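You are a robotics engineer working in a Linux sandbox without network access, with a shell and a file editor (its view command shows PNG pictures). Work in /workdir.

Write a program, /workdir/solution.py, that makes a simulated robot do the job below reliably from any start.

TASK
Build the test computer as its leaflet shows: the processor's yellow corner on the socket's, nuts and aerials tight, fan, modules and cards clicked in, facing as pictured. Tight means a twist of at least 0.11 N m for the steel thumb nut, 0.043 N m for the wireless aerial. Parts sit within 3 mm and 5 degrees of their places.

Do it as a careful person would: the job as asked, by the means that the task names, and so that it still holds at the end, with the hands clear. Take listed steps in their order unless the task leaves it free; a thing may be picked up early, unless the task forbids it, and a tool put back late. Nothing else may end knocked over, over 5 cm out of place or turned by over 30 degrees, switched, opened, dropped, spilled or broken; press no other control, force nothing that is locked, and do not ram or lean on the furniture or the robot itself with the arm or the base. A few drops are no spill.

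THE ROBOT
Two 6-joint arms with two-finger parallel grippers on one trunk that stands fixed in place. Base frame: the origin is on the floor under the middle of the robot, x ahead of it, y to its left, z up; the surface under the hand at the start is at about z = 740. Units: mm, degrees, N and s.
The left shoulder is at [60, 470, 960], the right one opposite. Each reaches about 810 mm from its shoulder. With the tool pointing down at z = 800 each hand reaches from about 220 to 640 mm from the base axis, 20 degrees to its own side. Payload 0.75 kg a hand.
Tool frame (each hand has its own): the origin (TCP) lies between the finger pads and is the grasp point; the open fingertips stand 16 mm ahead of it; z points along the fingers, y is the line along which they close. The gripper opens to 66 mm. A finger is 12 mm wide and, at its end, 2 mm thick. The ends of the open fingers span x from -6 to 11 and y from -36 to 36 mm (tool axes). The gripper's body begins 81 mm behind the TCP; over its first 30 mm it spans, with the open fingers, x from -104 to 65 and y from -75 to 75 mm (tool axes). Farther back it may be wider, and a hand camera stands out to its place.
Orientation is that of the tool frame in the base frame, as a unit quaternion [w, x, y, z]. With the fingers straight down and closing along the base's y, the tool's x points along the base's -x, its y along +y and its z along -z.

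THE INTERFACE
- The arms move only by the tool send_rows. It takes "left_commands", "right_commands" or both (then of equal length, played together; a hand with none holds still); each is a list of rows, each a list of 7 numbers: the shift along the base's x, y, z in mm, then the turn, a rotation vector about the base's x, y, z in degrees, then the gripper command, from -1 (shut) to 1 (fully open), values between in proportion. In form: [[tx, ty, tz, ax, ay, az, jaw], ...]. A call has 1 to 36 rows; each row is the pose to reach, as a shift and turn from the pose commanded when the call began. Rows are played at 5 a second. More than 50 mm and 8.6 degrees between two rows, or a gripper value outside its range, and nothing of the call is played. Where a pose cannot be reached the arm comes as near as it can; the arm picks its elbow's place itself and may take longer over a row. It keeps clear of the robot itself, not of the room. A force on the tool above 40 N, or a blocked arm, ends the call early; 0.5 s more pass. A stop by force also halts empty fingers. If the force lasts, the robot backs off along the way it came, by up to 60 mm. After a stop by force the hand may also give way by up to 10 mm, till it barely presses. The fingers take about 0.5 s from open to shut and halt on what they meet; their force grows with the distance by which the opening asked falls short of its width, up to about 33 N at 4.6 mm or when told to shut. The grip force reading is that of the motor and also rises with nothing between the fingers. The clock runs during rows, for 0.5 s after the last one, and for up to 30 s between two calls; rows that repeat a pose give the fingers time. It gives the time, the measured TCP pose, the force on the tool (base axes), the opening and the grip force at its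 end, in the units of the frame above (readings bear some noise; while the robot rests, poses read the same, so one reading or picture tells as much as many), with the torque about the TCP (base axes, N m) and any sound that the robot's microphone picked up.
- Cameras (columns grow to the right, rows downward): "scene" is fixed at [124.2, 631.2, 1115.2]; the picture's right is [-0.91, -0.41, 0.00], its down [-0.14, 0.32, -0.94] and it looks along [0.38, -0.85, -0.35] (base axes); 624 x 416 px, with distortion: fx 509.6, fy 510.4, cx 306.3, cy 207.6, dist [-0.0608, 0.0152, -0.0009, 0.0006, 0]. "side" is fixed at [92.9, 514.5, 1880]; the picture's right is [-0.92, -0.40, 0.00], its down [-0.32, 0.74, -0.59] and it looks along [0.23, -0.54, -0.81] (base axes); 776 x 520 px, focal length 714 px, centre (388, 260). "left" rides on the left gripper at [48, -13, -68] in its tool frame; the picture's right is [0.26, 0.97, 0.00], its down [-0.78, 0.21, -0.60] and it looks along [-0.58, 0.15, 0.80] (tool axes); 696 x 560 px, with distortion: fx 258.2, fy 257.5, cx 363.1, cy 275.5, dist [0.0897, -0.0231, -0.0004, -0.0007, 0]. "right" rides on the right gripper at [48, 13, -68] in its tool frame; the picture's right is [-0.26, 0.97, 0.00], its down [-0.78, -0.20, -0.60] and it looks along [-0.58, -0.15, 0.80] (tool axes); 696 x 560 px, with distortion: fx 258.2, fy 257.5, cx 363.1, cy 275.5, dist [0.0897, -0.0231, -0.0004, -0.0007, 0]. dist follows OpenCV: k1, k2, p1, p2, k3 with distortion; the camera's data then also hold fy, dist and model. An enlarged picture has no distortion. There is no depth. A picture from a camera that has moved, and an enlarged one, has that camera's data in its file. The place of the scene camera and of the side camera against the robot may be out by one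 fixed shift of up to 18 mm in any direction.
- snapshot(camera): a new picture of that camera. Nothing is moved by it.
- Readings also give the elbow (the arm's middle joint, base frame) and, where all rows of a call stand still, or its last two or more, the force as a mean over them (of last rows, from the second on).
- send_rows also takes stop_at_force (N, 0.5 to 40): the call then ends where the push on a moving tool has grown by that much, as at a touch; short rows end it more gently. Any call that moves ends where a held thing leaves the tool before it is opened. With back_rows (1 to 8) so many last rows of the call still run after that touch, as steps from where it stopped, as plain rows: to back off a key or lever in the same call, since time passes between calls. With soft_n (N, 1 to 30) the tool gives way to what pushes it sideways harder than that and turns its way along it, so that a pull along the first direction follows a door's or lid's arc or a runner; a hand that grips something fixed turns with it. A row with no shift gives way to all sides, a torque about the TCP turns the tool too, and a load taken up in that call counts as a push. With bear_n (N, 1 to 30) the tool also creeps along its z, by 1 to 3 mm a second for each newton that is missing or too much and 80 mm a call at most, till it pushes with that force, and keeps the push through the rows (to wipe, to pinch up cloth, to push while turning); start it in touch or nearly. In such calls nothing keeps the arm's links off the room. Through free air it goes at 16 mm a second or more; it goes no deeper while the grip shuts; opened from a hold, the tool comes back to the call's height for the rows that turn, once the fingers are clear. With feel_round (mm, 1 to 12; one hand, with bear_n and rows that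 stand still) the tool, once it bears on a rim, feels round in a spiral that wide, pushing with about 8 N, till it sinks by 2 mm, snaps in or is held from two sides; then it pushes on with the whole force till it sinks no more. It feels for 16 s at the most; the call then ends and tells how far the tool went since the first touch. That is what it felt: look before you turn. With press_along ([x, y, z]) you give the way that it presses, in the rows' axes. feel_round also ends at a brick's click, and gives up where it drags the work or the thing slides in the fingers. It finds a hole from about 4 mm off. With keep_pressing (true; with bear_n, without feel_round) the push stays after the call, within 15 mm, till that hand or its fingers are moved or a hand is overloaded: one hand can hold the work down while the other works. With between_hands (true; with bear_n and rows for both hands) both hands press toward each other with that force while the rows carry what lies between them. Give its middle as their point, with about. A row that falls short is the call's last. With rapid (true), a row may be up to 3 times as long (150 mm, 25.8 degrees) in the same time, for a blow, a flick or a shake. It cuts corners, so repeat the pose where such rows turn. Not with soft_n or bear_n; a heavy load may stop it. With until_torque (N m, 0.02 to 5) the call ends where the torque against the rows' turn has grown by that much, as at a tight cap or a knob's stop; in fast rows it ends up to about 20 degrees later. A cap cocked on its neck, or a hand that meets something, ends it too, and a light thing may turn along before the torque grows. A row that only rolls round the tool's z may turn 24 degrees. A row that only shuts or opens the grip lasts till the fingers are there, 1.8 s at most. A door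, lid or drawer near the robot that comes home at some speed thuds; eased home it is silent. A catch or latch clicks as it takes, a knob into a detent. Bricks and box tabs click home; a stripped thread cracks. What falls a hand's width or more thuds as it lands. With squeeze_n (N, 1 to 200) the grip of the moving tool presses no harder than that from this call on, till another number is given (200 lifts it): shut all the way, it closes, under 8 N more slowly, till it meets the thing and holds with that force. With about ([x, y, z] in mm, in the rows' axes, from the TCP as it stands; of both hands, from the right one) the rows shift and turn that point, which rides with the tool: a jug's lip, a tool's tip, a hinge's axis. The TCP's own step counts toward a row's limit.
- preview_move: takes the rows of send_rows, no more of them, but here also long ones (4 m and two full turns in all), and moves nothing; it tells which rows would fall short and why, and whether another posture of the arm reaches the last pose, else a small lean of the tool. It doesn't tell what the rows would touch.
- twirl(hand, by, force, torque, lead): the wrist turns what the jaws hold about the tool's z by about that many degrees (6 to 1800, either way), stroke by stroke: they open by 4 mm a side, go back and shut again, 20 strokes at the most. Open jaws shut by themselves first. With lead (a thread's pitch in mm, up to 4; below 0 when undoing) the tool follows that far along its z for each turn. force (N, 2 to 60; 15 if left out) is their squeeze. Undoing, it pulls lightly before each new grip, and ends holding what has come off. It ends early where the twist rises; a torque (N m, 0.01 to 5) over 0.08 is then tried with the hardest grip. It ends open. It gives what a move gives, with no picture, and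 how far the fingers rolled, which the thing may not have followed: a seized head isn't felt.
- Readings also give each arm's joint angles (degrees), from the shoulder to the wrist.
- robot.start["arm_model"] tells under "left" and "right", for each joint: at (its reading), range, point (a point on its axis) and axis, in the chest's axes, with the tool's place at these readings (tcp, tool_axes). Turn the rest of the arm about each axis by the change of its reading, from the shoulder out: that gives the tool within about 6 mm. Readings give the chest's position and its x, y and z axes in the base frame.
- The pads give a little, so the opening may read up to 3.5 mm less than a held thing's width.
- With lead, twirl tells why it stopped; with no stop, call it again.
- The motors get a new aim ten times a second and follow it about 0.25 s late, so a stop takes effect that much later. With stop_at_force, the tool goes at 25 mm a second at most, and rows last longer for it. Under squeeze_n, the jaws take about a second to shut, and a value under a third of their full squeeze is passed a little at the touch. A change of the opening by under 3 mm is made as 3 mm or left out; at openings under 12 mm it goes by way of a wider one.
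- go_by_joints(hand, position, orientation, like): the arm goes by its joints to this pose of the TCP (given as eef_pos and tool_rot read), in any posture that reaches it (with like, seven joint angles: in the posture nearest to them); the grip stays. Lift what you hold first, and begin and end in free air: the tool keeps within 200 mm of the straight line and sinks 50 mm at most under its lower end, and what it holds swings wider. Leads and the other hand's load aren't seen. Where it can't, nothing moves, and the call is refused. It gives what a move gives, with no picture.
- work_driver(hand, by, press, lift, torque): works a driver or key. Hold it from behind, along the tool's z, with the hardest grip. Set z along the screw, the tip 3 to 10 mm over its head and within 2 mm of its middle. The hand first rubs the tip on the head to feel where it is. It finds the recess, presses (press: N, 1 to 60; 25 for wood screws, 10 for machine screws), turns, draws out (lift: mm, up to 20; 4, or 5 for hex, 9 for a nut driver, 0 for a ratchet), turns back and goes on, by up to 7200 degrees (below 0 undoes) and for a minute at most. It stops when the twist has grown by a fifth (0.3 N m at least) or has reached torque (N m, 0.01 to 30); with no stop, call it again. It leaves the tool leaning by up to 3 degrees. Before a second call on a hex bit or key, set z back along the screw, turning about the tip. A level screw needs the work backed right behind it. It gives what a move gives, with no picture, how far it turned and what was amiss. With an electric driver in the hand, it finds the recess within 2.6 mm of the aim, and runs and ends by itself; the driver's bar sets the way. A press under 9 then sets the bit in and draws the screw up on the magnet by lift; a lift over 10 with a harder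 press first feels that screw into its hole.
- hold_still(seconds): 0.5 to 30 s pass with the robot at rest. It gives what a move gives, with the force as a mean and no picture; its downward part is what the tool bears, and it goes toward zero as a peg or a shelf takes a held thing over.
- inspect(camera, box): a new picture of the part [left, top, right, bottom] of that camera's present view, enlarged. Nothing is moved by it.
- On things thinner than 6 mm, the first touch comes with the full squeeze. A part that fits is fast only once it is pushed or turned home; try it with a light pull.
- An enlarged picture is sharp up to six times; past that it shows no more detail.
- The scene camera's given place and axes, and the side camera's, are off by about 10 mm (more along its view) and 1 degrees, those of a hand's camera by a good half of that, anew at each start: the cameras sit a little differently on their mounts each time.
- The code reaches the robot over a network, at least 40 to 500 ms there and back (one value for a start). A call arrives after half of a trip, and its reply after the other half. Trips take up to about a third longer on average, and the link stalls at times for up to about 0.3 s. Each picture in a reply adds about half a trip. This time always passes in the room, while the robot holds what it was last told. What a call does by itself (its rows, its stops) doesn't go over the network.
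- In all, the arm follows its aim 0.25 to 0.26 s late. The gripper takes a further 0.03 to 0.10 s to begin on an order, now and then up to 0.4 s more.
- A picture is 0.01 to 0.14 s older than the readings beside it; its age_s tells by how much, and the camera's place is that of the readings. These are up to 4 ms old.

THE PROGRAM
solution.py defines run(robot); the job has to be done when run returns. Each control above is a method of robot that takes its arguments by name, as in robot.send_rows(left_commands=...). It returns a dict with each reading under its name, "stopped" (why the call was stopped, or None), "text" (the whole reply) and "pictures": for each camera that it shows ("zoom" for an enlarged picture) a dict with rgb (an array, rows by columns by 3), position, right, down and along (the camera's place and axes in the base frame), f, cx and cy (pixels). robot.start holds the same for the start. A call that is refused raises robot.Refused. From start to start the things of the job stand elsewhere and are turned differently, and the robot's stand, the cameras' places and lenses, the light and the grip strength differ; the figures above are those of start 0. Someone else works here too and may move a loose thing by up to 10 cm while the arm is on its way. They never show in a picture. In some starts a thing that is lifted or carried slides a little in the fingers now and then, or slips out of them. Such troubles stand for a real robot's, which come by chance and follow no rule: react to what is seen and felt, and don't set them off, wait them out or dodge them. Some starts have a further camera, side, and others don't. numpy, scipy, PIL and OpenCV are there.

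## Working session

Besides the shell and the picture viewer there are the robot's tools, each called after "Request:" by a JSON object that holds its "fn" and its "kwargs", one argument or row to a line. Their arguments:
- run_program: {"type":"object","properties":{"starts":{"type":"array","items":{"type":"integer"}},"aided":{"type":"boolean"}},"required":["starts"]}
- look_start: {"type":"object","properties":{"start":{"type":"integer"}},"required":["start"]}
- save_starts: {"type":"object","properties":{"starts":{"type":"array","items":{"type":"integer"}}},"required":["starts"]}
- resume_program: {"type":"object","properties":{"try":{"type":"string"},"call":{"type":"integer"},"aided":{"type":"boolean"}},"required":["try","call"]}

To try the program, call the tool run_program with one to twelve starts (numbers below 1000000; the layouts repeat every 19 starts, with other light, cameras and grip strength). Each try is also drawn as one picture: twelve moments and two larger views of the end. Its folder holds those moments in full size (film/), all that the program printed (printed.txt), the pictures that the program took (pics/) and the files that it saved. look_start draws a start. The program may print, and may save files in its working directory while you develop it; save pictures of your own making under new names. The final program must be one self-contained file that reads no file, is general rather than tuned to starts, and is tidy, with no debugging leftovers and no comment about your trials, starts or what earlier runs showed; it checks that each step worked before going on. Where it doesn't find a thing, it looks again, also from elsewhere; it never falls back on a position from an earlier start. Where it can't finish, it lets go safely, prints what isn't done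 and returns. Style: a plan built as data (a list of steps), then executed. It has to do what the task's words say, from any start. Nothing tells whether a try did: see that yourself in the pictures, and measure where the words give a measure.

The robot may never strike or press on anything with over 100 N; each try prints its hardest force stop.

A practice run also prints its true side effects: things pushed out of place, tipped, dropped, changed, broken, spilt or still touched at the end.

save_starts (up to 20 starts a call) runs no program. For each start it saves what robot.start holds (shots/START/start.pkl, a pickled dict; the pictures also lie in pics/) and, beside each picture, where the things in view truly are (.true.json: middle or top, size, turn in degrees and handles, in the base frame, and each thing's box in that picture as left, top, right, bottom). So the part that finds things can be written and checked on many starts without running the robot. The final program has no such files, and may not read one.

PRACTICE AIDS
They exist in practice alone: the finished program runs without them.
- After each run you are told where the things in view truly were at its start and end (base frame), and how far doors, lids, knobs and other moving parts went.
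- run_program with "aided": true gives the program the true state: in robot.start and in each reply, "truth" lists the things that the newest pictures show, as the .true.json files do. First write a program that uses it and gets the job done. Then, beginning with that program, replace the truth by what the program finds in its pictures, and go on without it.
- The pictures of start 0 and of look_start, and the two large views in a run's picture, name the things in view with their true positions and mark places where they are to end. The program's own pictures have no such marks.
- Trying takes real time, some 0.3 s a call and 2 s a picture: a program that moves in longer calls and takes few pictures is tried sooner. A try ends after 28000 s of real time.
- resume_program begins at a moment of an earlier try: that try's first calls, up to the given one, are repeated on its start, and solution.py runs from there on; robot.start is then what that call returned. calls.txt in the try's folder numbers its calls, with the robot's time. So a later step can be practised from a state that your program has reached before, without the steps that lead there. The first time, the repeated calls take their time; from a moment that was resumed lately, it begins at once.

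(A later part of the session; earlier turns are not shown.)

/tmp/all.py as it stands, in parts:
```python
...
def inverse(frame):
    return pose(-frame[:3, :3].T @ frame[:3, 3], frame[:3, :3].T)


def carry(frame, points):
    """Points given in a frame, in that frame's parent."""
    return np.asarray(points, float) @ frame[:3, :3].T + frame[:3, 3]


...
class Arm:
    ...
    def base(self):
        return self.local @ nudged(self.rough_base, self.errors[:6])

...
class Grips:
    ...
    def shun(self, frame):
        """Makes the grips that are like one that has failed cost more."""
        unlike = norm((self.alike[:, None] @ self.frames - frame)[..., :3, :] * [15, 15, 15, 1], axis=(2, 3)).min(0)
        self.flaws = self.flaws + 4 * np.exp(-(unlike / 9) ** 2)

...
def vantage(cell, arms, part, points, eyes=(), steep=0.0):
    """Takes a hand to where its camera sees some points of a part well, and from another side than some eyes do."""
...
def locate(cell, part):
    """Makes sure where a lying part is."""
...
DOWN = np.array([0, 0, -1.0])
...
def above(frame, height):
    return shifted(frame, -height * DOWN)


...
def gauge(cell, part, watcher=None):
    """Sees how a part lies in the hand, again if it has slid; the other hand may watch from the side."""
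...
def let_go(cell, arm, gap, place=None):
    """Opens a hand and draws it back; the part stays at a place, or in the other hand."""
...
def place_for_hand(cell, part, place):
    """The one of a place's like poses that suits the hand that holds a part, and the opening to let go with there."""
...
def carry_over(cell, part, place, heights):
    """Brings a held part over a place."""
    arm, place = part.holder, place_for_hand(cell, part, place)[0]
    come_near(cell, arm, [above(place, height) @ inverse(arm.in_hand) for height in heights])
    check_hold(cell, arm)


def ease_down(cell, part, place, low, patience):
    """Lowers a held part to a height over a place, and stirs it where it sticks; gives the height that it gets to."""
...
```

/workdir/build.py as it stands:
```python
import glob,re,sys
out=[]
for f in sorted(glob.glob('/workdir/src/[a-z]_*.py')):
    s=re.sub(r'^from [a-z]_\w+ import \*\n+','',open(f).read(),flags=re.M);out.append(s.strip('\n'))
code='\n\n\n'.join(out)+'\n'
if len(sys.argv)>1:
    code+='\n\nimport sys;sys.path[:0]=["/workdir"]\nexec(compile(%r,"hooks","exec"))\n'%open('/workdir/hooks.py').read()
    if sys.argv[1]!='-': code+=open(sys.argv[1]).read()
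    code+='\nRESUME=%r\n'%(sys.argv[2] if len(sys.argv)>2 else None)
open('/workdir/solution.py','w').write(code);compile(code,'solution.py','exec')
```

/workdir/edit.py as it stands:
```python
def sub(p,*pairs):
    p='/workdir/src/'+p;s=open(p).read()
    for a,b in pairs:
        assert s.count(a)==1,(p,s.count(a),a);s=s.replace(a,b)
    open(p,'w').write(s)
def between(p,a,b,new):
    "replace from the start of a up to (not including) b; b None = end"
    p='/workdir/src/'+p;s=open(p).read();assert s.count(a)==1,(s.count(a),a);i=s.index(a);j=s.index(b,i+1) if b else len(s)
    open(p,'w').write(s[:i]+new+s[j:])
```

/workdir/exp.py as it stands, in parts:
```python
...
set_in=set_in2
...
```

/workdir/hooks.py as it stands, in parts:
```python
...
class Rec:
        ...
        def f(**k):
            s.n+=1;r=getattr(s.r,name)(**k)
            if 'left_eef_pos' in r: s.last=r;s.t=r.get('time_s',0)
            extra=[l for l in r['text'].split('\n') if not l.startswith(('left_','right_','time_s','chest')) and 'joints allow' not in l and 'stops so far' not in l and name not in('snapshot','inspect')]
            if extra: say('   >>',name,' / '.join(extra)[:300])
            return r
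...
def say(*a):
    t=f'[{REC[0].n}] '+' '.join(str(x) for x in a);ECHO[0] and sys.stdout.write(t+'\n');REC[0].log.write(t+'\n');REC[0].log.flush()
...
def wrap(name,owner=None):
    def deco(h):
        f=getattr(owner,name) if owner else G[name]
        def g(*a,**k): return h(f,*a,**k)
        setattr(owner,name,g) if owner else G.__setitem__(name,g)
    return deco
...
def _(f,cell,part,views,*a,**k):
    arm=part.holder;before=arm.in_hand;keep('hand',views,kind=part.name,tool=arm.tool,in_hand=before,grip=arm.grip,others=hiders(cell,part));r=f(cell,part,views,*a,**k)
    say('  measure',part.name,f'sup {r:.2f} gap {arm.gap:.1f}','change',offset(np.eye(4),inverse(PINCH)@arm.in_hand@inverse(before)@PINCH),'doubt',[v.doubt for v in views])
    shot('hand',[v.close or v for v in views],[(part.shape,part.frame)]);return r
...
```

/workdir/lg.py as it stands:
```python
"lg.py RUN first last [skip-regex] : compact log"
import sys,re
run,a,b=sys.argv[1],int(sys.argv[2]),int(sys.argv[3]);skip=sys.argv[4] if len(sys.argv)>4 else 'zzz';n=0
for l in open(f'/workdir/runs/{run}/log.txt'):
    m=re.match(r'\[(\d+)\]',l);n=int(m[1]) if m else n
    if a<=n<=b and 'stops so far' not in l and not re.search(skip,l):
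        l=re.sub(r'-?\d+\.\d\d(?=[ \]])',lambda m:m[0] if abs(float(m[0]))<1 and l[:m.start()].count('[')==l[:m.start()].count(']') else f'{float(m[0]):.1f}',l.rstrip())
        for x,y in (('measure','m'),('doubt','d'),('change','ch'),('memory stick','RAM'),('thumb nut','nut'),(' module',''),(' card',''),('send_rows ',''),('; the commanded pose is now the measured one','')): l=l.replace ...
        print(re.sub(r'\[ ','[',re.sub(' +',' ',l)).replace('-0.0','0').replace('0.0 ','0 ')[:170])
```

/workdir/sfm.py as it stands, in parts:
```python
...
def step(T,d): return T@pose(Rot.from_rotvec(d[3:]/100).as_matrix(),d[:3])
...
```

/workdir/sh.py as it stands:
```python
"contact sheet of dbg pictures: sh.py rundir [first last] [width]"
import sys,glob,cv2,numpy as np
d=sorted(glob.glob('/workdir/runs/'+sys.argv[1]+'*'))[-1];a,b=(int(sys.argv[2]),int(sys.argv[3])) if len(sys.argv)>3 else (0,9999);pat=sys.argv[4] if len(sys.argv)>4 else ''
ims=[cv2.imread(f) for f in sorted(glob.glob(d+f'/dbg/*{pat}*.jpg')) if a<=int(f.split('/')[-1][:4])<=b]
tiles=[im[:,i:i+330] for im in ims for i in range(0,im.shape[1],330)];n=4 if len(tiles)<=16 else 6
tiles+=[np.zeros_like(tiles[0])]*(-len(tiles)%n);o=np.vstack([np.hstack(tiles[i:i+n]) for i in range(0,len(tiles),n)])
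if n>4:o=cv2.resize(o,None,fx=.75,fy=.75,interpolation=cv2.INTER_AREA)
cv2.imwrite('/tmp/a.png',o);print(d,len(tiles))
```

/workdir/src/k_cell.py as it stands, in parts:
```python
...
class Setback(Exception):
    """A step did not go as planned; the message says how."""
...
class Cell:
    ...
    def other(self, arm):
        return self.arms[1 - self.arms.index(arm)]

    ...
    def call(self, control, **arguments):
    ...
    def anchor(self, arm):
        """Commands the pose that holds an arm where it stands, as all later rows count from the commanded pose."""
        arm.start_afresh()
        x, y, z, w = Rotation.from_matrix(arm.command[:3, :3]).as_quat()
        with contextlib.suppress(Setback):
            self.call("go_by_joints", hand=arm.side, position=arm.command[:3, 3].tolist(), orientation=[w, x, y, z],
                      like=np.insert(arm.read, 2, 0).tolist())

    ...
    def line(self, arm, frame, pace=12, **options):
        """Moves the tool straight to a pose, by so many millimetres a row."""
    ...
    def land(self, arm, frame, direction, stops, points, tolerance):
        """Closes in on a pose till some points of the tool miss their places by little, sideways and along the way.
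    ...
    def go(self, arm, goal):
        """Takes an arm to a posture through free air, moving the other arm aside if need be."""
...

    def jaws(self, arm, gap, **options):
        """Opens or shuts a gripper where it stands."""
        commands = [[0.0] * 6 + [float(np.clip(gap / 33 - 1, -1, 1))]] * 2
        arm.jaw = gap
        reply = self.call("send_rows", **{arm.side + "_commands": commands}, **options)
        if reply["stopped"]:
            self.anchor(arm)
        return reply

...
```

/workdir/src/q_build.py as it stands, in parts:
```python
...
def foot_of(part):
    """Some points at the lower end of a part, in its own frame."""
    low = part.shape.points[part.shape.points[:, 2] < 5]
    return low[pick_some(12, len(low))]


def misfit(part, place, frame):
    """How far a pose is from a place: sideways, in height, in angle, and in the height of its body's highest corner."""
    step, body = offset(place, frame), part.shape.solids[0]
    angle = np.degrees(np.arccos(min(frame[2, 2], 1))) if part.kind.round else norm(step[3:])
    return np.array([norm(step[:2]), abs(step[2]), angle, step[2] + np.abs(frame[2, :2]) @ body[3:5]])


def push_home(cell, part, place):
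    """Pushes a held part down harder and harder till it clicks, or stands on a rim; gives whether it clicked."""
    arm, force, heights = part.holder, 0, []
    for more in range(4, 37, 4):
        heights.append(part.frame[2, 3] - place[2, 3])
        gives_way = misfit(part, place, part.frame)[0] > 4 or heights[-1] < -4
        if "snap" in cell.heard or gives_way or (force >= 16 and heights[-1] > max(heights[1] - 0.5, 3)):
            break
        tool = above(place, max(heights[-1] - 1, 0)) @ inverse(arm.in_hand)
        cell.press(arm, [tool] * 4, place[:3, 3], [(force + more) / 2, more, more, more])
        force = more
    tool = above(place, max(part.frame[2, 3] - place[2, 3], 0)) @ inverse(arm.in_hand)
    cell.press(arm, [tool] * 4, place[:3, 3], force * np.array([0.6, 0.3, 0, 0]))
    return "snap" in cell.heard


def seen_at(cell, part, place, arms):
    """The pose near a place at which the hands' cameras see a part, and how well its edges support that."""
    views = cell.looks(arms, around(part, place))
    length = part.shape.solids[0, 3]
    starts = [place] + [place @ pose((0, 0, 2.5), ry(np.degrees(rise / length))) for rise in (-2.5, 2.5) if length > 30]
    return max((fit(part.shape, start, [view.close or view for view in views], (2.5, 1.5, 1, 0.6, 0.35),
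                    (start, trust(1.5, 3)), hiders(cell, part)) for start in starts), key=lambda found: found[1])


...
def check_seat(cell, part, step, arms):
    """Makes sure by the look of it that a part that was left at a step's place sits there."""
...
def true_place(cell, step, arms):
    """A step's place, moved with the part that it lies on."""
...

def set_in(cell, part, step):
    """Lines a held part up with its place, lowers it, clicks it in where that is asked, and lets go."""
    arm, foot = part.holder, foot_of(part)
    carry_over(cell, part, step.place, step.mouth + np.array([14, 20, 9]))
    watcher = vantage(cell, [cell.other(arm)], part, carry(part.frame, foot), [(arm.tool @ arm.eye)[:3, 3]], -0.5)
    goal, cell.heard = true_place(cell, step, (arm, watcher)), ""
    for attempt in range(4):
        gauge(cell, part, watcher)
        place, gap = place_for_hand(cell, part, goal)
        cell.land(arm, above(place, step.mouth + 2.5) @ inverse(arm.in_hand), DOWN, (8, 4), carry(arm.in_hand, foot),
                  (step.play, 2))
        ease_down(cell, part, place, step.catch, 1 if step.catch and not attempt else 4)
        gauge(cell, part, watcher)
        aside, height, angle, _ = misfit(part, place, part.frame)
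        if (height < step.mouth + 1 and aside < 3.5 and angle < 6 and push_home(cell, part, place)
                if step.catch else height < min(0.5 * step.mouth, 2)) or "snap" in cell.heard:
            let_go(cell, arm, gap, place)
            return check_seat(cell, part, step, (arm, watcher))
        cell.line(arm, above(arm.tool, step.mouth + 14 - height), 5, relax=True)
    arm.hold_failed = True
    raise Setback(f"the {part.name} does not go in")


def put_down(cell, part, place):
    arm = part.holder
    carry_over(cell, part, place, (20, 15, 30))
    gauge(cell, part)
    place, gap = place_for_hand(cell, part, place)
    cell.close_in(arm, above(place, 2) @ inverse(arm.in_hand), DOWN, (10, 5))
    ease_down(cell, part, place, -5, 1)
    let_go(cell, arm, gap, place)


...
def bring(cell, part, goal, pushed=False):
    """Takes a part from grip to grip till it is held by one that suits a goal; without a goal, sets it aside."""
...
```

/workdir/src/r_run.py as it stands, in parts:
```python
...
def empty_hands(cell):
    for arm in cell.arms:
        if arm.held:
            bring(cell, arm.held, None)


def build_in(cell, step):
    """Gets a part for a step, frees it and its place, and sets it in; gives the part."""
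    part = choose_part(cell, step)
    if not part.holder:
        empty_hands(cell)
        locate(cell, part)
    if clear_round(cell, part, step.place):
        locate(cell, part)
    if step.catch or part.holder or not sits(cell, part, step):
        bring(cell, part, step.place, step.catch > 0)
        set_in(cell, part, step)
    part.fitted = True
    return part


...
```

```bash
cd /workdir && ./py lg.py 038_start0 93 110 'FEEL|>>' ; ./py lg.py 038_start0 290 352 'FEEL'; ./py lg.py 038_start3 62 128 'FEEL|>>|press'
```

```text
[93] m RAM sup 0.70 gap 5.8 ch [-0.5 0.4 0.9 0.8 0. 0.3] d [np.float64(0.2728077469182362)]
[93] plan RAM right set in 0.0s 0.4
[93] set_in right tilt 20.099999999999994
[99] m RAM sup 0.59 gap 5.8 ch [1.5 -0.7 -0.2 -0.9 -0.3 0.2] d [np.float64(0.1234227265882178), np.float64(0.14973047565314715)]
[99] OFFSET [0. 0. 0. 0. 0. 0.]
[102] land 3 calls [-0.4 0.6 -1.2 0 0.1 0.1]
[103] press 3 0N [-0.3 1.8 5.7]
[104] press 3 0N [-0.2 1.8 5.5]
[105] press 3 2N [-0.5 1.8 5.3]
[105] before [-0.5 1.8 5.3 0.5 0 0]
[106] after [0.7 -0.1 -1.2 0.5 -0.1 0]
[107] anchored [0.5 -0.5 -0.9 0.4 -0.1 0] F [-4.5 -6.9 -6. ] T [0.2 -0.2 0.1]
[110] m RAM sup 0.64 gap 5.8 ch [0 0.3 -0.7 -1.3 -0.3 -0.4] d [np.float64(0.109608996039309), np.float64(0.17025417589096387)]
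[110] gauged [0.2 -1.2 -0.5 -0.9 0.2 -0.2]
[290] seat yellow 0.64 [0.1 -1.2 -0.3 -1.6 -0.6 0.6]
[290] STEP 9 graphics clicked in sim 515s
[296] find graphics 0.56 [-100.1 -362.3 17.6] tilt 79.0 moved 10 3 twins [0.6 0.3 0.4 0.4]
[296] plan graphics right hand over 0.4s 13.1 R:hand over L:set in
[303] land 4 calls [0.6 0.1 0.2 0 0 -0.4]
[304] shut right gap 57.4 force 33.2
[304] take graphics right tilt 17 open 66 sup 0.81 refit [0.5 0 0.2 -0.3 0.1 0.0] gap 57.4/58.0 miss [0.8 -0.1 0.1 0.1 -0.1 -0.2]
[306] m graphics sup 0.73 gap 57.4 ch [-0.5 0.2 0.2 -0.2 -0.1 0] d [0.7]
[306] plan graphics right hand over 0.4s 7.2 R:hand over L:set in
[308] >> stopped in row 6 (right hand): the held thing left the tool; the commanded pose is now the md one
[309] stopped the right arm was stopped in row 6 (right hand): the held thing left the tool; the commanded pose is now the md one
!! graphics clicked in: the right arm was stopped in row 6 (right hand): the held thing left the tool; the commanded pose is now the md one
!! graphics clicked in: the graphics has slipped from the right hand
[315] find graphics 0.58 [-104.1 -356.6 18.7] tilt 77.9 moved 14.0 1 twins [0.6 0.3 0.5 0.4]
[315] plan graphics right hand over 0.4s 13.1 R:hand over L:set in
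[322] land 4 calls [-0.8 0.2 0 0 0.1 0]
[323] shut right gap 57.4 force 33.0
[323] take graphics right tilt 18 open 66 sup 0.81 refit [0.4 0.1 0.2 -0.3 0.1 0.1] gap 57.4/58.0 miss [-0.5 -0.1 -0.1 -0.1 0.1 0]
[325] m graphics sup 0.73 gap 57.4 ch [-0.3 0.1 0.5 -0.2 0 0.1] d [0.7]
[325] plan graphics right hand over 0.4s 7.2 R:hand over L:set in
[332] m graphics sup 0.65 gap 57.4 ch [0.3 0 -0.1 0.1 3.0 0.1] d [np.float64(0.12960468659430308), np.float64(0.14709272597747697)]
[335] m graphics sup 0.65 gap 57.4 ch [-0.2 0.1 -0.1 -0.1 0 0] d [np.float64(0.12630867900722748), np.float64(0.14281146215525262)]
[345] land 8 calls [0 0.8 0.2 0.1 0.1 0.3]
[347] shut left gap 17.6 force 33.1
[347] take graphics left tilt 69 open 28 sup 0.68 refit [1.4 1.2 -1.2 -1.5 2.4 1.1] gap 17.6/18.0 miss [0.6 1.2 -0.2 0.1 -0.1 0.4]
[350] m graphics sup 0.57 gap 17.6 ch [0.8 -0.1 -1.0 -0.9 -0.4 -0.9 ] d [np.float64(0.14084467122698982)]
[350] plan graphics left set in 0.0s 0.4
[350] set_in left tilt 29.30000000000001
[62] STEP 5 left RAM clicked in sim 129s
[68] find RAM 0.51 [55.3 -185.1 32.2] tilt 0.5 moved 0.8 2 twins [0.5 0.2]
[68] plan RAM right hand over 0.4s 8.6 R:hand over L:set in
[77] land 4 calls [0 -0.3 -0.3 -0.1 -0.1 0]
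[79] shut right gap 5.9 force 26.2
[79] take RAM right tilt 21 open 27 sup 0.63 refit [-0.1 0.2 -0.2 -0.4 -0.6 -0.1] gap 5.9/7.0 miss [0 -0.1 0. 0.1 0.2 -0.1]
[81] m RAM sup 0.87 gap 5.9 ch [-1.9 -0.1 0.1 -0.2 0.1 0] d [np.float64(0.2586886526737233)]
[81] plan RAM right hand over 0.4s 7.8 R:hand over L:set in
[86] m RAM sup 0.74 gap 5.9 ch [1.8 0.5 -0.5 0.2 -1.1 0.0] d [np.float64(0.11430563470654503), np.float64(0.13436745815606402)]
[91] land 4 calls [0.1 0.5 0.3 -0.1 0.1 -0.1]
[93] shut left gap 5.9 force 25.7
[93] take RAM left tilt 66 open 17 sup 0.75 refit [0.6 1.3 1.3 -0.6 0.5 -1.1] gap 5.9/7.0 miss [0.2 0.4 0.4 0 -0.1 -0.1]
[96] m RAM sup 0.81 gap 5.9 ch [0.3 -0.1 1.6 0.3 -0.1 -0.2] d [np.float64(0.12962812639625382)]
[96] plan RAM left set in 0.0s 1.0
[96] set_in left tilt 50.30000000000001
[104] m RAM sup 0.62 gap 5.9 ch [-0.3 -0.3 -0.2 -0.5 -3.2 -0.3] d [np.float64(0.20768814560108362), np.float64(0.11768826647919681)]
[107] m RAM sup 0.62 gap 5.9 ch [0.3 0 -0.1 0 0 -0. ] d [np.float64(0.20855291186882827), np.float64(0.11764298252797507)]
[107] OFFSET [0. 0. 0. 0. 0. 0.]
[114] land 7 calls [-0.7 0.4 -0.8 0.3 0.1 0.0]
[117] before [0.2 -0.6 4.6 -0.7 0.2 0.5]
[118] after [-0.1 -0.8 0.5 -1.2 -0.2 0.4]
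[119] anchored [0 -0.8 0.6 -1.1 -0.3 0.3 ] F [-0.5 0.4 1.6] T [0 -0.1 -0.1 ]
[122] m RAM sup 0.65 gap 5.9 ch [0.9 -0.2 -0.3 0.7 1.6 0.9] d [np.float64(0.16075980077286126), np.float64(0.11437381153195228)]
[122] gauged [0.9 -0.1 2.4 0.1 -1.9 0.3 ]
[126] m RAM sup 0.62 gap 5.9 ch [-0.2 -0.4 -0.3 -0.8 0.3 -1.0] d [np.float64(0.23073386916732544), np.float64(0.11706025286828826)]
[126] OFFSET [0. 0. 0. 0. 0. 0.]
```

```bash
cd /workdir && ./py - <<'E'
from edit import *
between('q_build.py','def push_home(','def seen_at(','''def push_home(cell, part, place, force):
    """Feels for a held part's catch and pushes it past, once more if it has gone in part way."""
    for seeking in ({"feel_round": 3}, {}):
        cell.bear(part.holder, force, **seeking)
        aside, height, _, _ = misfit(part, place, part.frame)
        if "snap" in cell.heard or aside > 3 or not -2 < height < 3.5:
            break


''')
between('q_build.py','def set_in(','def put_down(','''def set_in(cell, part, step):
    """Lines a held part up with its place, lowers it, clicks it in where that is asked, and lets go."""
    arm, foot = part.holder, foot_of(part)
    carry_over(cell, part, step.place, step.mouth + np.array([14, 20, 9]))
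    watcher = vantage(cell, [cell.other(arm)], part, carry(part.frame, foot), [(arm.tool @ arm.eye)[:3, 3]], -0.5)
    goal, cell.heard = true_place(cell, step, (arm, watcher)), ""
    for attempt in range(4):
        gauge(cell, part, watcher)
        place, gap = place_for_hand(cell, part, goal)
        cell.land(arm, above(place, step.mouth + 2.5) @ inverse(arm.in_hand), DOWN, (8, 4), carry(arm.in_hand, foot),
                  (step.play, 2))
        ease_down(cell, part, place, step.catch, 0 if step.catch else 4)
        gauge(cell, part, watcher)
        aside, height, angle, _ = misfit(part, place, part.frame)
        if step.catch and height < step.mouth + 3 and aside < 2.5 + 0.5 * attempt and angle < 6:
            push_home(cell, part, place, 22 + 2 * attempt)
        if "snap" in cell.heard or (not step.catch and height < min(0.5 * step.mouth, 2)):
            let_go(cell, arm, gap, place)
            return check_seat(cell, part, step, (arm, watcher))
        cell.line(arm, above(arm.tool, step.mouth + 14 - (part.frame - place)[2, 3]), 5, relax=True)
    raise Setback(f"the {part.name} does not go in")


''')
sub('k_cell.py',('''    def jaws(self, arm, gap, **options):''','''    def bear(self, arm, force, **options):
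        """Lets the robot push a shut hand straight down with a force, and takes the push off again."""
        self.call("send_rows", **{arm.side + "_commands": [[0.0] * 6 + [-1.0]] * (2 if options else 12)}, bear_n=force,
                  press_along=(-arm.base[2, :3]).tolist(), **options)
        self.anchor(arm)

    def jaws(self, arm, gap, **options):'''))
sub('r_run.py',('''        bring(cell, part, step.place, step.catch > 0)
        set_in(cell, part, step)
''','''        bring(cell, part, step.place, step.catch > 0)
        part.holder.hold_failed = True      # unless the part goes in now
        set_in(cell, part, step)
'''),('''    if not part.holder:
        empty_hands(cell)
        locate(cell, part)
    if clear_round''','''    if not part.holder:
        empty_hands(cell)
        locate(cell, part)
    elif part.holder.hold_failed:
        cell.grips[part.kind].shun(part.holder.grip)
    if clear_round'''))
E
cat >> hooks.py <<'E'
@wrap('bear',Cell)
def _(f,cell,arm,force,**k):
    r=f(cell,arm,force,**k);say('    bear',force,k,arm.held.frame[:3,3].round(1));return r
E
sed -i "s/'doubt',\[v.doubt for v in views\]/'doubt',np.array([v.doubt for v in views])/" hooks.py
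echo 'def run(robot): dev_run(robot,steps=[11,12,1,4])' > exp.py; ./py build.py exp.py
```

```text
(no output)
```

Request:
{"fn": "run_program", "kwargs": {
  "starts": [1,6]
}}

```text
start 1: the program ran to its end; ended at 984 s after 503 calls; force stops 0; side effects: none; picture: runs/039_start1/film.png
truly, at the start (base frame, mm): processor middle [370.0, 130.0, 765.0], turned -90.0 degrees; copper heat sink middle [359.0, 307.0, 763.0], turned 160.0 degrees; steel thumb nut middle [330.0, -96.0, 759.0], turned -52.0 degrees; steel thumb nut middle [408.0, 298.0, 747.0], turned 55.0 degrees; cooler fan middle [598.0, 161.0, 759.0], turned 136.0 degrees; red memory stick middle [545.0, -255.0, 773.0], turned -90.0 degrees; red memory stick middle [545.0, -300.0, 773.0], turned -90.0 degrees; yellow power module middle [661.0, -339.0, 747.0], turned -136.0 degrees; orange drive module middle [500.0, -365.0, 778.0], turned -90.0 degrees; graphics card middle [425.0, -322.0, 787.0], turned -90.0 degrees; blue sound card middle [365.0, -322.0, 780.0], turned -90.0 degrees; wireless aerial middle [590.0, 250.0, 803.0], turned -90.0 degrees; wireless aerial middle [535.0, 195.0, 803.0], turned -90.0 degrees; test bench mainboard middle [490.0, -70.0, 774.0], turned -90.0 degrees; computer parts board middle [475.0, -70.0, 751.0], turned -90.0 degrees
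truly, at the end (base frame, mm): processor middle [370.0, 130.0, 765.0], turned -90.0 degrees; copper heat sink middle [522.0, -31.0, 794.0], turned 88.0 degrees; steel thumb nut middle [330.0, -96.0, 759.0], turned -52.0 degrees; steel thumb nut middle [408.0, 298.0, 747.0], turned 55.0 degrees; cooler fan middle [522.0, -31.0, 810.0], turned 88.0 degrees; red memory stick middle [545.0, -255.0, 773.0], turned -90.0 degrees; red memory stick middle [545.0, -300.0, 773.0], turned -90.0 degrees; yellow power module middle [661.0, -339.0, 747.0], turned -136.0 degrees; orange drive module middle [500.0, -365.0, 778.0], turned -90.0 degrees; graphics card middle [425.0, -322.0, 787.0], turned -90.0 degrees; blue sound card middle [365.0, -322.0, 780.0], turned -90.0 degrees; wireless aerial middle [396.0, -191.0, 833.0], turned -94.0 degrees; wireless aerial middle [566.0, -197.0, 833.0], turned 58.0 degrees
!! [101] far aerial tight: the right arm does not reach
stock 106 11:253 12:225 1:55 4:65 calls 503 sim 984

start 6: the program ran to its end; ended at 1044 s after 463 calls; force stops 0; side effects: none; picture: runs/039_start6/film.png
truly, at the start (base frame, mm): processor middle [370.0, 280.0, 765.0], turned -90.0 degrees; copper heat sink middle [453.0, 460.0, 763.0], turned -179.0 degrees; steel thumb nut middle [655.0, 160.0, 748.0], turned -45.0 degrees; steel thumb nut middle [380.0, 454.0, 748.0], turned 30.0 degrees; cooler fan middle [509.0, 274.0, 759.0], turned 41.0 degrees; red memory stick middle [545.0, -105.0, 773.0], turned -90.0 degrees; red memory stick middle [545.0, -150.0, 773.0], turned -90.0 degrees; yellow power module middle [566.0, -297.0, 747.0], turned 65.0 degrees; orange drive module middle [500.0, -215.0, 778.0], turned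 -90.0 degrees; graphics card middle [365.0, -258.0, 761.0], turned 134.0 degrees; blue sound card middle [365.0, -172.0, 780.0], turned -90.0 degrees; wireless aerial middle [590.0, 400.0, 803.0], turned -90.0 degrees; wireless aerial middle [535.0, 345.0, 803.0], turned -90.0 degrees; computer parts board middle [475.0, 80.0, 751.0], turned -90.0 degrees; test bench mainboard middle [490.0, 80.0, 774.0], turned -90.0 degrees
truly, at the end (base frame, mm): processor middle [371.0, 280.0, 765.0], turned -90.0 degrees; copper heat sink middle [526.0, 114.0, 794.0], turned 89.0 degrees; steel thumb nut middle [655.0, 160.0, 748.0], turned -45.0 degrees; steel thumb nut middle [380.0, 454.0, 748.0], turned 30.0 degrees; cooler fan middle [526.0, 114.0, 810.0], turned -1.0 degrees; red memory stick middle [545.0, -105.0, 773.0], turned -90.0 degrees; red memory stick middle [545.0, -150.0, 773.0], turned -90.0 degrees; yellow power module middle [566.0, -297.0, 747.0], turned 65.0 degrees; orange drive module middle [500.0, -215.0, 778.0], turned -90.0 degrees; graphics card middle [365.0, -258.0, 761.0], turned 133.0 degrees; blue sound card middle [366.0, -172.0, 780.0], turned -89.0 degrees; wireless aerial middle [401.0, -47.0, 833.0], turned 162.0 degrees; wireless aerial middle [571.0, -50.0, 833.0], turned -68.0 degrees
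stock 132 11:223 12:165 1:54 4:74 calls 463 sim 1044
```

```bash
cd /workdir && ./py lg.py 039_start1 60 260 'press' | cut -c1-150 | head -130
```

```text
[62] STEP 11 far aerial tight sim 119s
[68] find aerial 0.44 [44.8 264.9 63. ] tilt 0.1 moved 0.2 7 twins [0.4 0.2]
[68] plan aerial left hand over 0.8s 10.5 L:hand over R:set in
[76] land 4 calls [-0.2 -0.2 1.1 0.1 0 -0. ]
[78] shut left gap 8.2 force 32.7
[78] take aerial left tilt 40 open 29 sup 0.58 refit [0 -0.2 0.2 0.1 -0.2 0] gap 8.2/9.4 miss [-0.2 -0.4 1.2 0 0.1 0.1]
[81] m aerial sup 0.00 gap 8.2 ch [3.2 -0.5 -5.0 0. 0. 0. ] d [0.7]
[83] m aerial sup 0.25 gap 8.2 ch [3.4 0.5 -0.3 0 -2.1 0.0] d [0.7]
[85] m aerial sup 0.33 gap 8.2 ch [-13.6 -0.1 30.4 0 52.8 0.1] d [0.7]
[85] plan aerial left hand over 0.7s 8.5 L:hand over R:set in
[93] m aerial sup 0.21 gap 8.2 ch [-2.0 -0.1 0.6 0.8 -17.9 -0.1] d [0.1 0.2]
[97] m aerial sup 0.32 gap 8.2 ch [-3.1 0.3 3.3 -1.2 -19.3 -0.2] d [0.1 0.3]
[100] m aerial sup 0.30 gap 8.2 ch [3.3 -0.1 -1.6 0 -1.8 -0.2] d [0.1 0.3]
[101] take aerial right tilt 45 open 24 sup 0.35 refit [28.4 -25.4 64.4 -33.9 8.5 17.7] gap 23.6/14.0 miss [-5.7 5.8 -7.1 34.0 -8.4 -17.4]
!! far aerial tight: the right arm does not reach
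[101] plan aerial left put down 1.1s 8.0 L:put down R:set in
[106] m aerial sup 0.00 gap 8.2 ch [3.2 -0.5 -5.1 0.3 -0. 0.3] d [0.2]
[108] m aerial sup 0.00 gap 8.2 ch [3.2 0 -5.1 0. 0. 0. ] d [0.2]
[110] m aerial sup 0.00 gap 8.2 ch [3.2 0 -5.1 0. 0. 0. ] d [0.2]
[123] find aerial 0.23 [-204.4 16.4 13.3] tilt 94.9 moved 67.1 118 twins [0.2 0.1]
[129] find aerial 0.47 [-154.0 10.1 21.5] tilt 72.8 moved 51.5 168 twins [0.5 0.1]
[129] plan aerial right set in 0.0s 2.9
[147] land 12 calls [0.4 -0.8 0.4 0.2 0 0.1]
[149] shut right gap 8.9 force 33.3
[149] take aerial right tilt 23 open 29 sup 0.45 refit [0 -0.2 0.2 0 -0.1 0.0] gap 8.9/9.4 miss [0.5 -0.8 0.5 0.2 0 0.1]
[152] m aerial sup 0.56 gap 8.9 ch [-0.7 0.2 0.4 0.6 1.1 0.5 ] d [0.2]
[152] plan aerial right set in 0.0s 0.9
[152] set_in right tilt 48.80000000000001
[159] m aerial sup 0.53 gap 8.8 ch [-0.8 0.3 -0.5 -0.4 -0.6 -0.5] d [0.2 0.2]
[163] land 4 calls [0.2 -0.7 0.1 0.1 0.1 -0.2 ]
[171] m aerial sup 0.52 gap 8.8 ch [0 -0.3 0.2 0 0.3 0] d [0.1 0.1]
[177] seat aerial 0.53 [0.1 0.3 -0.2 -0.1 -0.1 0]
[177] stroke right spare 14 len 288 tilt 0 [-3.5 -0.4 35. ] 0.1s
[186] land 4 calls [0 0.3 1.4 -0.1 -0.2 0]
[187] shut right gap 12.5 force 24.4
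[194] shut right gap 12.5 force 23.1
[201] shut right gap 12.7 force 22.9
[215] land 8 calls [-0.1 -0.6 0.6 -0.1 -0.2 -0.2 ]
[216] shut right gap 12.5 force 24.0
[218] >> stopped in row 16 (right hand): the torque grew by the amount asked; the commanded pose is now the md one
[219] stopped the right arm was stopped in row 16 (right hand): the torque grew by the amount asked; the commanded pose is now the md one
[224] shut right gap 12.5 force 23.8
[225] >> stopped in row 2 (right hand): the torque grew by the amount asked; the commanded pose is now the md one
[226] stopped the right arm was stopped in row 2 (right hand): the torque grew by the amount asked; the commanded pose is now the md one
[230] seat aerial 0.45 [-0.1 -0.2 0.1 0.1 0.1 -0.1]
[230] STEP 12 near aerial tight sim 505s
[236] find aerial 0.55 [100. 320 62.9] tilt 0.1 moved 0.5 0 twins [0.6 0.1]
[236] plan aerial left set in 0.0s 4.9
[248] land 8 calls [-0.1 0.5 -0.3 -0.1 0.2 0.3]
[250] shut left gap 8.2 force 32.9
[250] take aerial left tilt 50 open 29 sup 0.56 refit [0.4 0 0 -0.3 -0.2 -0. ] gap 8.2/9.4 miss [0.2 0.5 0.3 -0.3 0 0.2]
[253] m aerial sup 0.48 gap 8.2 ch [-0.1 0 0.4 0.1 0.2 -0.2] d [0.7]
[253] plan aerial left set in 0.0s 1.8
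[253] set_in left tilt 50.30000000000001
[259] m aerial sup 0.49 gap 7.8 ch [-0.3 0.1 0.9 -0.2 0.6 0.2] d [0.7 0.2]
```

```bash
cd /workdir && ./py sh.py 039_start1 76 130
```

```text
/workdir/runs/039_start1 18
```

View /tmp/a.png

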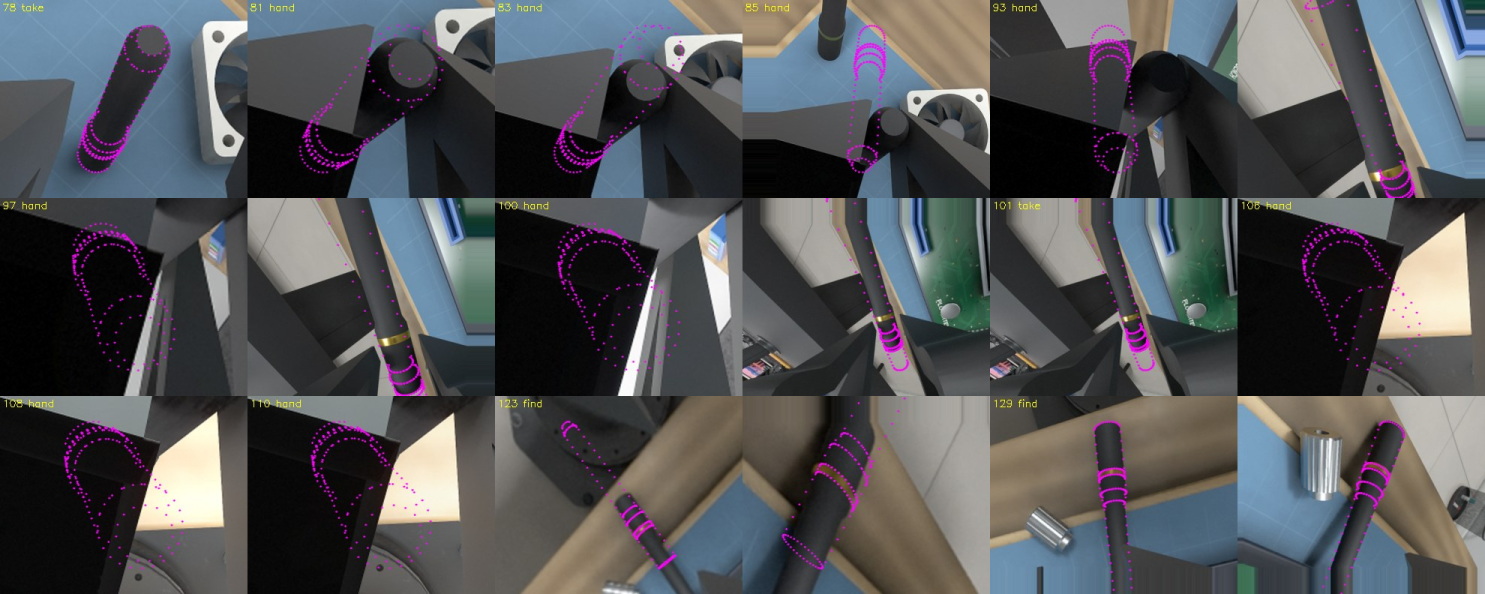

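```bash
cd /workdir && cat src/d_fit.py src/g_hand.py src/c_view.py
```

```text
from c_view import *


def trust(shift, angle):
    """Information matrix of a pose that is known to so many millimetres and degrees."""
    return np.diag(1 / np.r_[np.broadcast_to(shift, 3), np.broadcast_to(angle, 3)] ** 2.0)


def scatter_about(place, shift, angle):
    """Covariance, at the origin, of a pose that is known to so many millimetres and degrees at a place."""
    return about(place) @ np.linalg.inv(trust(shift, angle)) @ about(place).T


def fit(shape, frame, views, spreads=(3, 2, 1.2, 0.7, 0.4), prior=None, others=()):
    """Moves a shape till its edges lie on those in the views; gives the pose and how well the edges support it.

    Each view may see the shape shifted by about its doubt, and by a hundredth of the distance along its line of sight.
    """
    aim, belief = prior or (frame, trust(30, 30))
    rays = [0.01 * (frame[:3, 3] - view.camera[:3, 3]) for view in views]
    belief = block_diag(belief, *[np.linalg.inv(view.doubt ** 2 * np.eye(3) + np.outer(ray, ray))
                                  for view, ray in zip(views, rays)])
    support, slips = 0.0, np.zeros((len(views), 3))
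    for spread in spreads:
        found = [Edges(view, shape, shifted(frame, slip), 2.5 * spread, others) for view, slip in zip(views, slips)]
        for _ in range(3 if any(edges.count for edges in found) else 0):
            information, pull, worths = belief.copy(), belief @ np.r_[offset(frame, aim), -slips.ravel()], []
            for index, edges in enumerate(found):
                if edges.count:
                    way, worth, slopes = edges.match(shifted(frame, slips[index]), spread)
                    noise = max(0.5, 0.35 * spread * edges.scale)
                    weight = edges.weights * worth / (noise ** 2 + way ** 2) * 0.3
                    slopes = np.c_[slopes, np.kron(np.eye(len(views))[index], slopes[:, :3])]
                    information += slopes.T @ (slopes * weight[:, None])
                    pull += slopes.T @ (weight * way)
                    worths.append(worth)
            step = np.linalg.solve(information, pull)
            frame, slips = nudged(frame, step[:6]), slips + step[6:].reshape(-1, 3)
            support = np.concatenate(worths).mean()
    return frame, support
from f_parts import *


# ---------------------------------------------------------------- the gripper

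OPEN, TIP, PAD_X = 66.0, 16.0, 3.0

# Cuts through a finger: z, then its span in x and, from the inside of its tip, in y.
FINGER = np.array([(16, -1.4, 8.4, 0, 2), (0, -7, 11.3, 1.6, 9.3), (-25, -16, 16.4, 4.2, 20.3), (-33, -19, 29, 5, 24),
                   (-46, -24, 33, 6.2, 25), (-58, -28, 32, 7, 25), (-80, -26, 27, 8, 28)], float)
FINGER_EDGES = np.array([(-1.5, -0.1, 15.8, -23.9, 6.15, -46.1), (8.35, 2.3, 15.6, 16.5, 20.2, -25.05),
                         (2.48, 1.7, -0.5, -14.72, 6.48, -48.06), (1.5, 1.83, 0.7, 6.24, 4.23, -23.4),
                         (8.9, 0.48, 13.2, 15.6, 4.46, -22.35)]).reshape(-1, 2, 3)


def finger_cut(z):
    return [np.interp(-z, -FINGER[:, 0], FINGER[:, column]) for column in range(1, 5)]


def finger_balls():
    """Balls (middle and radius) that fill one finger."""
    balls, z = [], TIP - 1.2
    while z > -80:
        left, right, inner, outer = finger_cut(z)
        radius = (outer - inner) / 2
        count = int(np.ceil((right - left - 2 * radius) / (1.5 * radius))) + 1
        balls += [(x, inner + radius, z, 1.05 * radius) for x in np.linspace(left + radius, right - radius, count)]
        z -= 1.5 * radius
    return np.array(balls)


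FINGER_BALLS = finger_balls()
BODY_BALLS = np.array([(x, y, -101, 27) for x in (-16, 11) for y in (-53, -18, 18, 53)]
                      + [(x, y, -116, 29) for x in (-58, -94) for y in (-6, 6)]
                      + [(0, 0, z, 37) for z in (-140, -172, -204)] + [(38, 0, -105, 17)], float)


def hand_balls(sign, gap):
    """Balls that fill a gripper, in its tool frame."""
    finger = FINGER_BALLS + [0, gap / 2, 0, 0]
    return np.vstack([finger, finger * [1, -1, 1, 1], BODY_BALLS, [(56, 13 * sign, -86, 22)]])


def coarse_hand(gap):
    """A few balls that hold a gripper."""
    finger = ((3.5, 1, 12, 6), (2, 5, 2, 9), (1, 9, -13, 13), (4, 14, -34, 22), (3, 16, -60, 28))
    return np.array([(x, side * (y + gap / 2), z, radius) for x, y, z, radius in finger for side in (-1, 1)]
                    + [(-2, -38, -101, 42), (-2, 38, -101, 42), (-76, 0, -116, 46), (52, 0, -92, 36), (0, 0, -170, 50)])


class Fingers:
    """The straight edges of the open fingers, to be fitted like a shape."""
    spacing = 2

    def __init__(self, gap):
        lines = np.vstack([(FINGER_EDGES + [0, gap / 2, 0]) * [1, side, 1] for side in (-1, 1)])
        counts = (norm(lines[:, 1] - lines[:, 0], axis=1) / self.spacing).astype(int)
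        self.points = np.vstack([np.linspace(*line, count) for line, count in zip(lines, counts)])
        self.along = np.repeat(unit(lines[:, 1] - lines[:, 0]), counts, 0)

    def outline(self, eye):
        return self.points, self.along, np.ones(len(self.points), bool)


def mask_fingers(view, tool, gap, margin=0.7):
    """Marks the pixels that the fingers of a gripper cover."""
    to_camera = inverse(view.camera) @ tool
    share = np.linspace(0, 1, 7)[:, None, None]
    for side in (-1, 1):
        cuts = np.array([[(x, side * (y + gap / 2), z + margin) for x in (left - margin, right + margin)
                          for y in (inner - margin, outer + margin)] for z, left, right, inner, outer in FINGER])
        for one, other in zip(cuts, cuts[1:]):
            corners = one + share * (other - one)
            local = carry(to_camera, (corners + share[:, None] * (corners[:, [2, 3, 0, 1]] - corners)).reshape(-1, 3))
            local = local[local[:, 2] > 3]
            if len(local) > 2:
                cv2.fillConvexPoly(view.free, cv2.convexHull(view.pixels(local).astype(np.int32)), 0)
from b_shape import *


# ---------------------------------------------------------------- pictures and fitting

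def sample(image, pixels):
    pixels = np.asarray(pixels, np.float32)
    flat = pixels.reshape(-1, 2)
    padded = np.resize(flat, (len(flat) // 256 + 1, 256, 2))
    values = cv2.remap(image, padded, None, cv2.INTER_LINEAR, borderMode=cv2.BORDER_REPLICATE)
    return values.reshape(-1, *image.shape[2:])[:len(flat)].reshape(*pixels.shape[:-1], *image.shape[2:])


def stroke_scores(strokes, pixels, tangents):
    """What View.strokes holds at some pixels, for edges that run along the tangents."""
    way = np.round(np.arctan2(tangents[..., 1], tangents[..., 0]) * 8 / np.pi).astype(int) % 8
    columns, rows = np.moveaxis(np.clip(pixels + 0.5, 0, np.array(strokes.shape[:0:-1]) - 1).astype(int), -1, 0)
    return strokes[way, rows, columns]


class View:
    """A picture with its lens, the pose of its camera and the pixels that the fingers leave free."""

    def __init__(self, picture, camera):
        self.camera = camera
        self.rgb = picture["rgb"]
        self.focal = np.array([picture["f"], picture.get("fy", picture["f"])], float)
        self.centre = np.array([picture["cx"], picture["cy"]], float)
        self.lens = np.array(picture.get("dist", np.zeros(5)), float)
        self.size = np.array(self.rgb.shape[1::-1])
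        self.free = np.ones(self.rgb.shape[:2], np.float32)
        self.smooth = cv2.GaussianBlur(self.rgb.astype(np.float32), (0, 0), 0.7)
        self.mat, self.materials, self.close, self.doubt = None, None, None, 0.05

    def pixels(self, local):
        """Pixels of points that are given in the camera's frame."""
        depth = np.maximum(local[..., 2], 1e-3)
        x, y = local[..., 0] / depth, local[..., 1] / depth
        if self.lens.any():
            k1, k2, p1, p2, k3 = self.lens
            r = np.minimum(x * x + y * y, 3.2)
            grow = 1 + r * (k1 + r * (k2 + r * k3))
            x, y = (x * grow + 2 * p1 * x * y + p2 * (r + 2 * x * x), y * grow + p1 * (r + 2 * y * y) + 2 * p2 * x * y)
        return np.clip(np.stack([x, y], -1) * self.focal + self.centre, -1e4, 1e4)

    def project(self, points):
        return self.pixels(carry(inverse(self.camera), points))

    def rays(self, pixels):
        """Directions, in the world, in which pixels look."""
        flat = (np.asarray(pixels, float).reshape(-1, 2) - self.centre) / self.focal
        guess = flat.copy()
        for _ in range(12 if self.lens.any() else 0):
            guess += 0.9 * (flat - (self.pixels(np.c_[guess, np.ones(len(guess))]) - self.centre) / self.focal)
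        return unit(np.c_[guess, np.ones(len(guess))]) @ self.camera[:3, :3].T

    def on_level(self, pixels, level):
        rays = self.rays(pixels)
        return self.camera[:3, 3] + rays * ((level - self.camera[2, 3]) / np.minimum(rays[:, 2], -1e-3))[:, None]

    def shows(self, pixels, border=3):
        inside = ((pixels >= border) & (pixels < self.size - 1 - border)).all(-1)
        return inside & (sample(self.free, pixels) > 0.9) if inside.any() else inside

    def sharpest(self, point):
        """The enlarged picture that goes with this one, if it shows a point; else this one."""
        if self.close is None:
            return self
        return self.close if (np.abs(self.close.project(point) / self.close.size - 0.5) < 0.4).all() else self

    def strokes(self, reach):
        """For each of eight directions, how much of an edge runs that way within reach of each pixel."""
        shade = np.log(self.smooth + 12)
        right, down = cv2.Sobel(shade, -1, 1, 0, scale=1 / 8), cv2.Sobel(shade, -1, 0, 1, scale=1 / 8)
        rr, rd, dd = (right * right).mean(2), (right * down).mean(2), (down * down).mean(2)
        maps = []
        for angle in np.arange(8) * np.pi / 8:
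            along = np.abs(rr * np.cos(angle) ** 2 + rd * np.sin(2 * angle) + dd * np.sin(angle) ** 2)
            rise = np.maximum(np.sqrt(np.abs(rr + dd - along)) - 1.5 * np.sqrt(along) - 0.005, 0).astype(np.float32)
            wide = cv2.dilate(rise / (rise + 0.03) * self.free, np.ones((2 * reach + 1, 2 * reach + 1)))
            maps.append(cv2.GaussianBlur(wide, (0, 0), 0.7 * reach))
        return np.stack(maps)

    def slopes(self, frame, points):
        """Pixels of a frame's points, and how they move as the frame is nudged."""
        to_camera = inverse(self.camera)
        lever = points @ frame[:3, :3].T
        local = carry(to_camera, lever + frame[:3, 3])
        pixels = self.pixels(local)
        by_shift = np.stack([self.pixels(local + 0.01 * axis) - pixels for axis in to_camera[:3, :3].T], -1) / 0.01
        return pixels, np.concatenate([by_shift, np.radians(np.cross(lever[:, None], by_shift))], -1)


class Edges:
    """The steps in brightness or colour that lie across a shape's edges in one view."""

    def __init__(self, view, shape, frame, reach, others=()):
        eye = view.camera[:3, 3]
        points, along, rim = shape.outline(carry(inverse(frame), eye))
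        world = carry(frame, points)
        pixels = view.project(world)
        tangent = view.project(world + 0.1 * along @ frame[:3, :3].T) - pixels
        scale = view.focal[0] / norm(world - eye, axis=1)
        keep = view.shows(pixels) & (norm(tangent, axis=1) > 0.025 * scale)
        for solids, place in others:
            if keep.any():
                back = inverse(place)
                keep[keep] = ~hides(solids, carry(back, eye), carry(back, world[keep]))
        self.view, self.points, self.rim, self.pixels = view, points[keep], rim[keep], pixels[keep]
        self.count = keep.sum()
        if not self.count:
            return
        self.scale = np.median(scale[keep])
        tangent = unit(tangent[keep])
        self.normals = tangent[:, ::-1] * [1, -1]
        self.weights = self._uncrowded(tangent)
        span = np.ceil(np.clip(reach * self.scale, 2, 60)) + 2
        steps = np.arange(-span, span + 0.1, 0.5)
        line = self.pixels[:, None] + steps[:, None] * self.normals[:, None]
        wide = np.clip(0.3 * shape.spacing * self.scale, 0.7, 2.5)
        profile = sum(sample(view.smooth, line + side * wide * tangent[:, None]) for side in (-1, 0, 1)) / 3
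        rise = np.sqrt(((profile[:, 3:] - profile[:, :-3]) ** 2).mean(2))
        before, here, after = rise[:, :-2], rise[:, 1:-1], rise[:, 2:]
        peak = (here > before) & (here >= after) & view.shows(line[:, 2:-3], 1)
        self.places = steps[2:-3] + 0.25 + 0.25 * (before - after) / np.minimum(before + after - 2 * here, -1e-6)
        contrast = np.maximum(here - 1.2, 0) / (2.5 + 0.03 * profile[:, 2:-3].mean(2))
        self.strength = peak * contrast / (1 + contrast)

    def _uncrowded(self, tangent):
        """Less weight for edges that run too close beside each other to be told apart."""
        weights = np.ones(self.count)
        one, other = cKDTree(self.pixels).query_pairs(6, output_type="ndarray").T
        across = np.abs(((self.pixels[one] - self.pixels[other]) * self.normals[one]).sum(1))
        close = (across > 0.6) & (across < 3) & (np.abs((tangent[one] * tangent[other]).sum(1)) > 0.97)
        weights[one[close]] = weights[other[close]] = 0.25
        return weights

    def match(self, frame, spread):
        """For each edge point: the way to its likeliest step, that step's worth, and the point's slopes."""
        pixels, slopes = self.view.slopes(frame, self.points)
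        way = self.places - ((pixels - self.pixels) * self.normals).sum(1, keepdims=True)
        worth = self.strength * np.exp(-0.5 * (way / max(spread * self.scale, 0.9)) ** 2)
        best = np.arange(self.count), worth.argmax(1)
        return way[best], worth[best], (slopes * self.normals[..., None]).sum(1)
```

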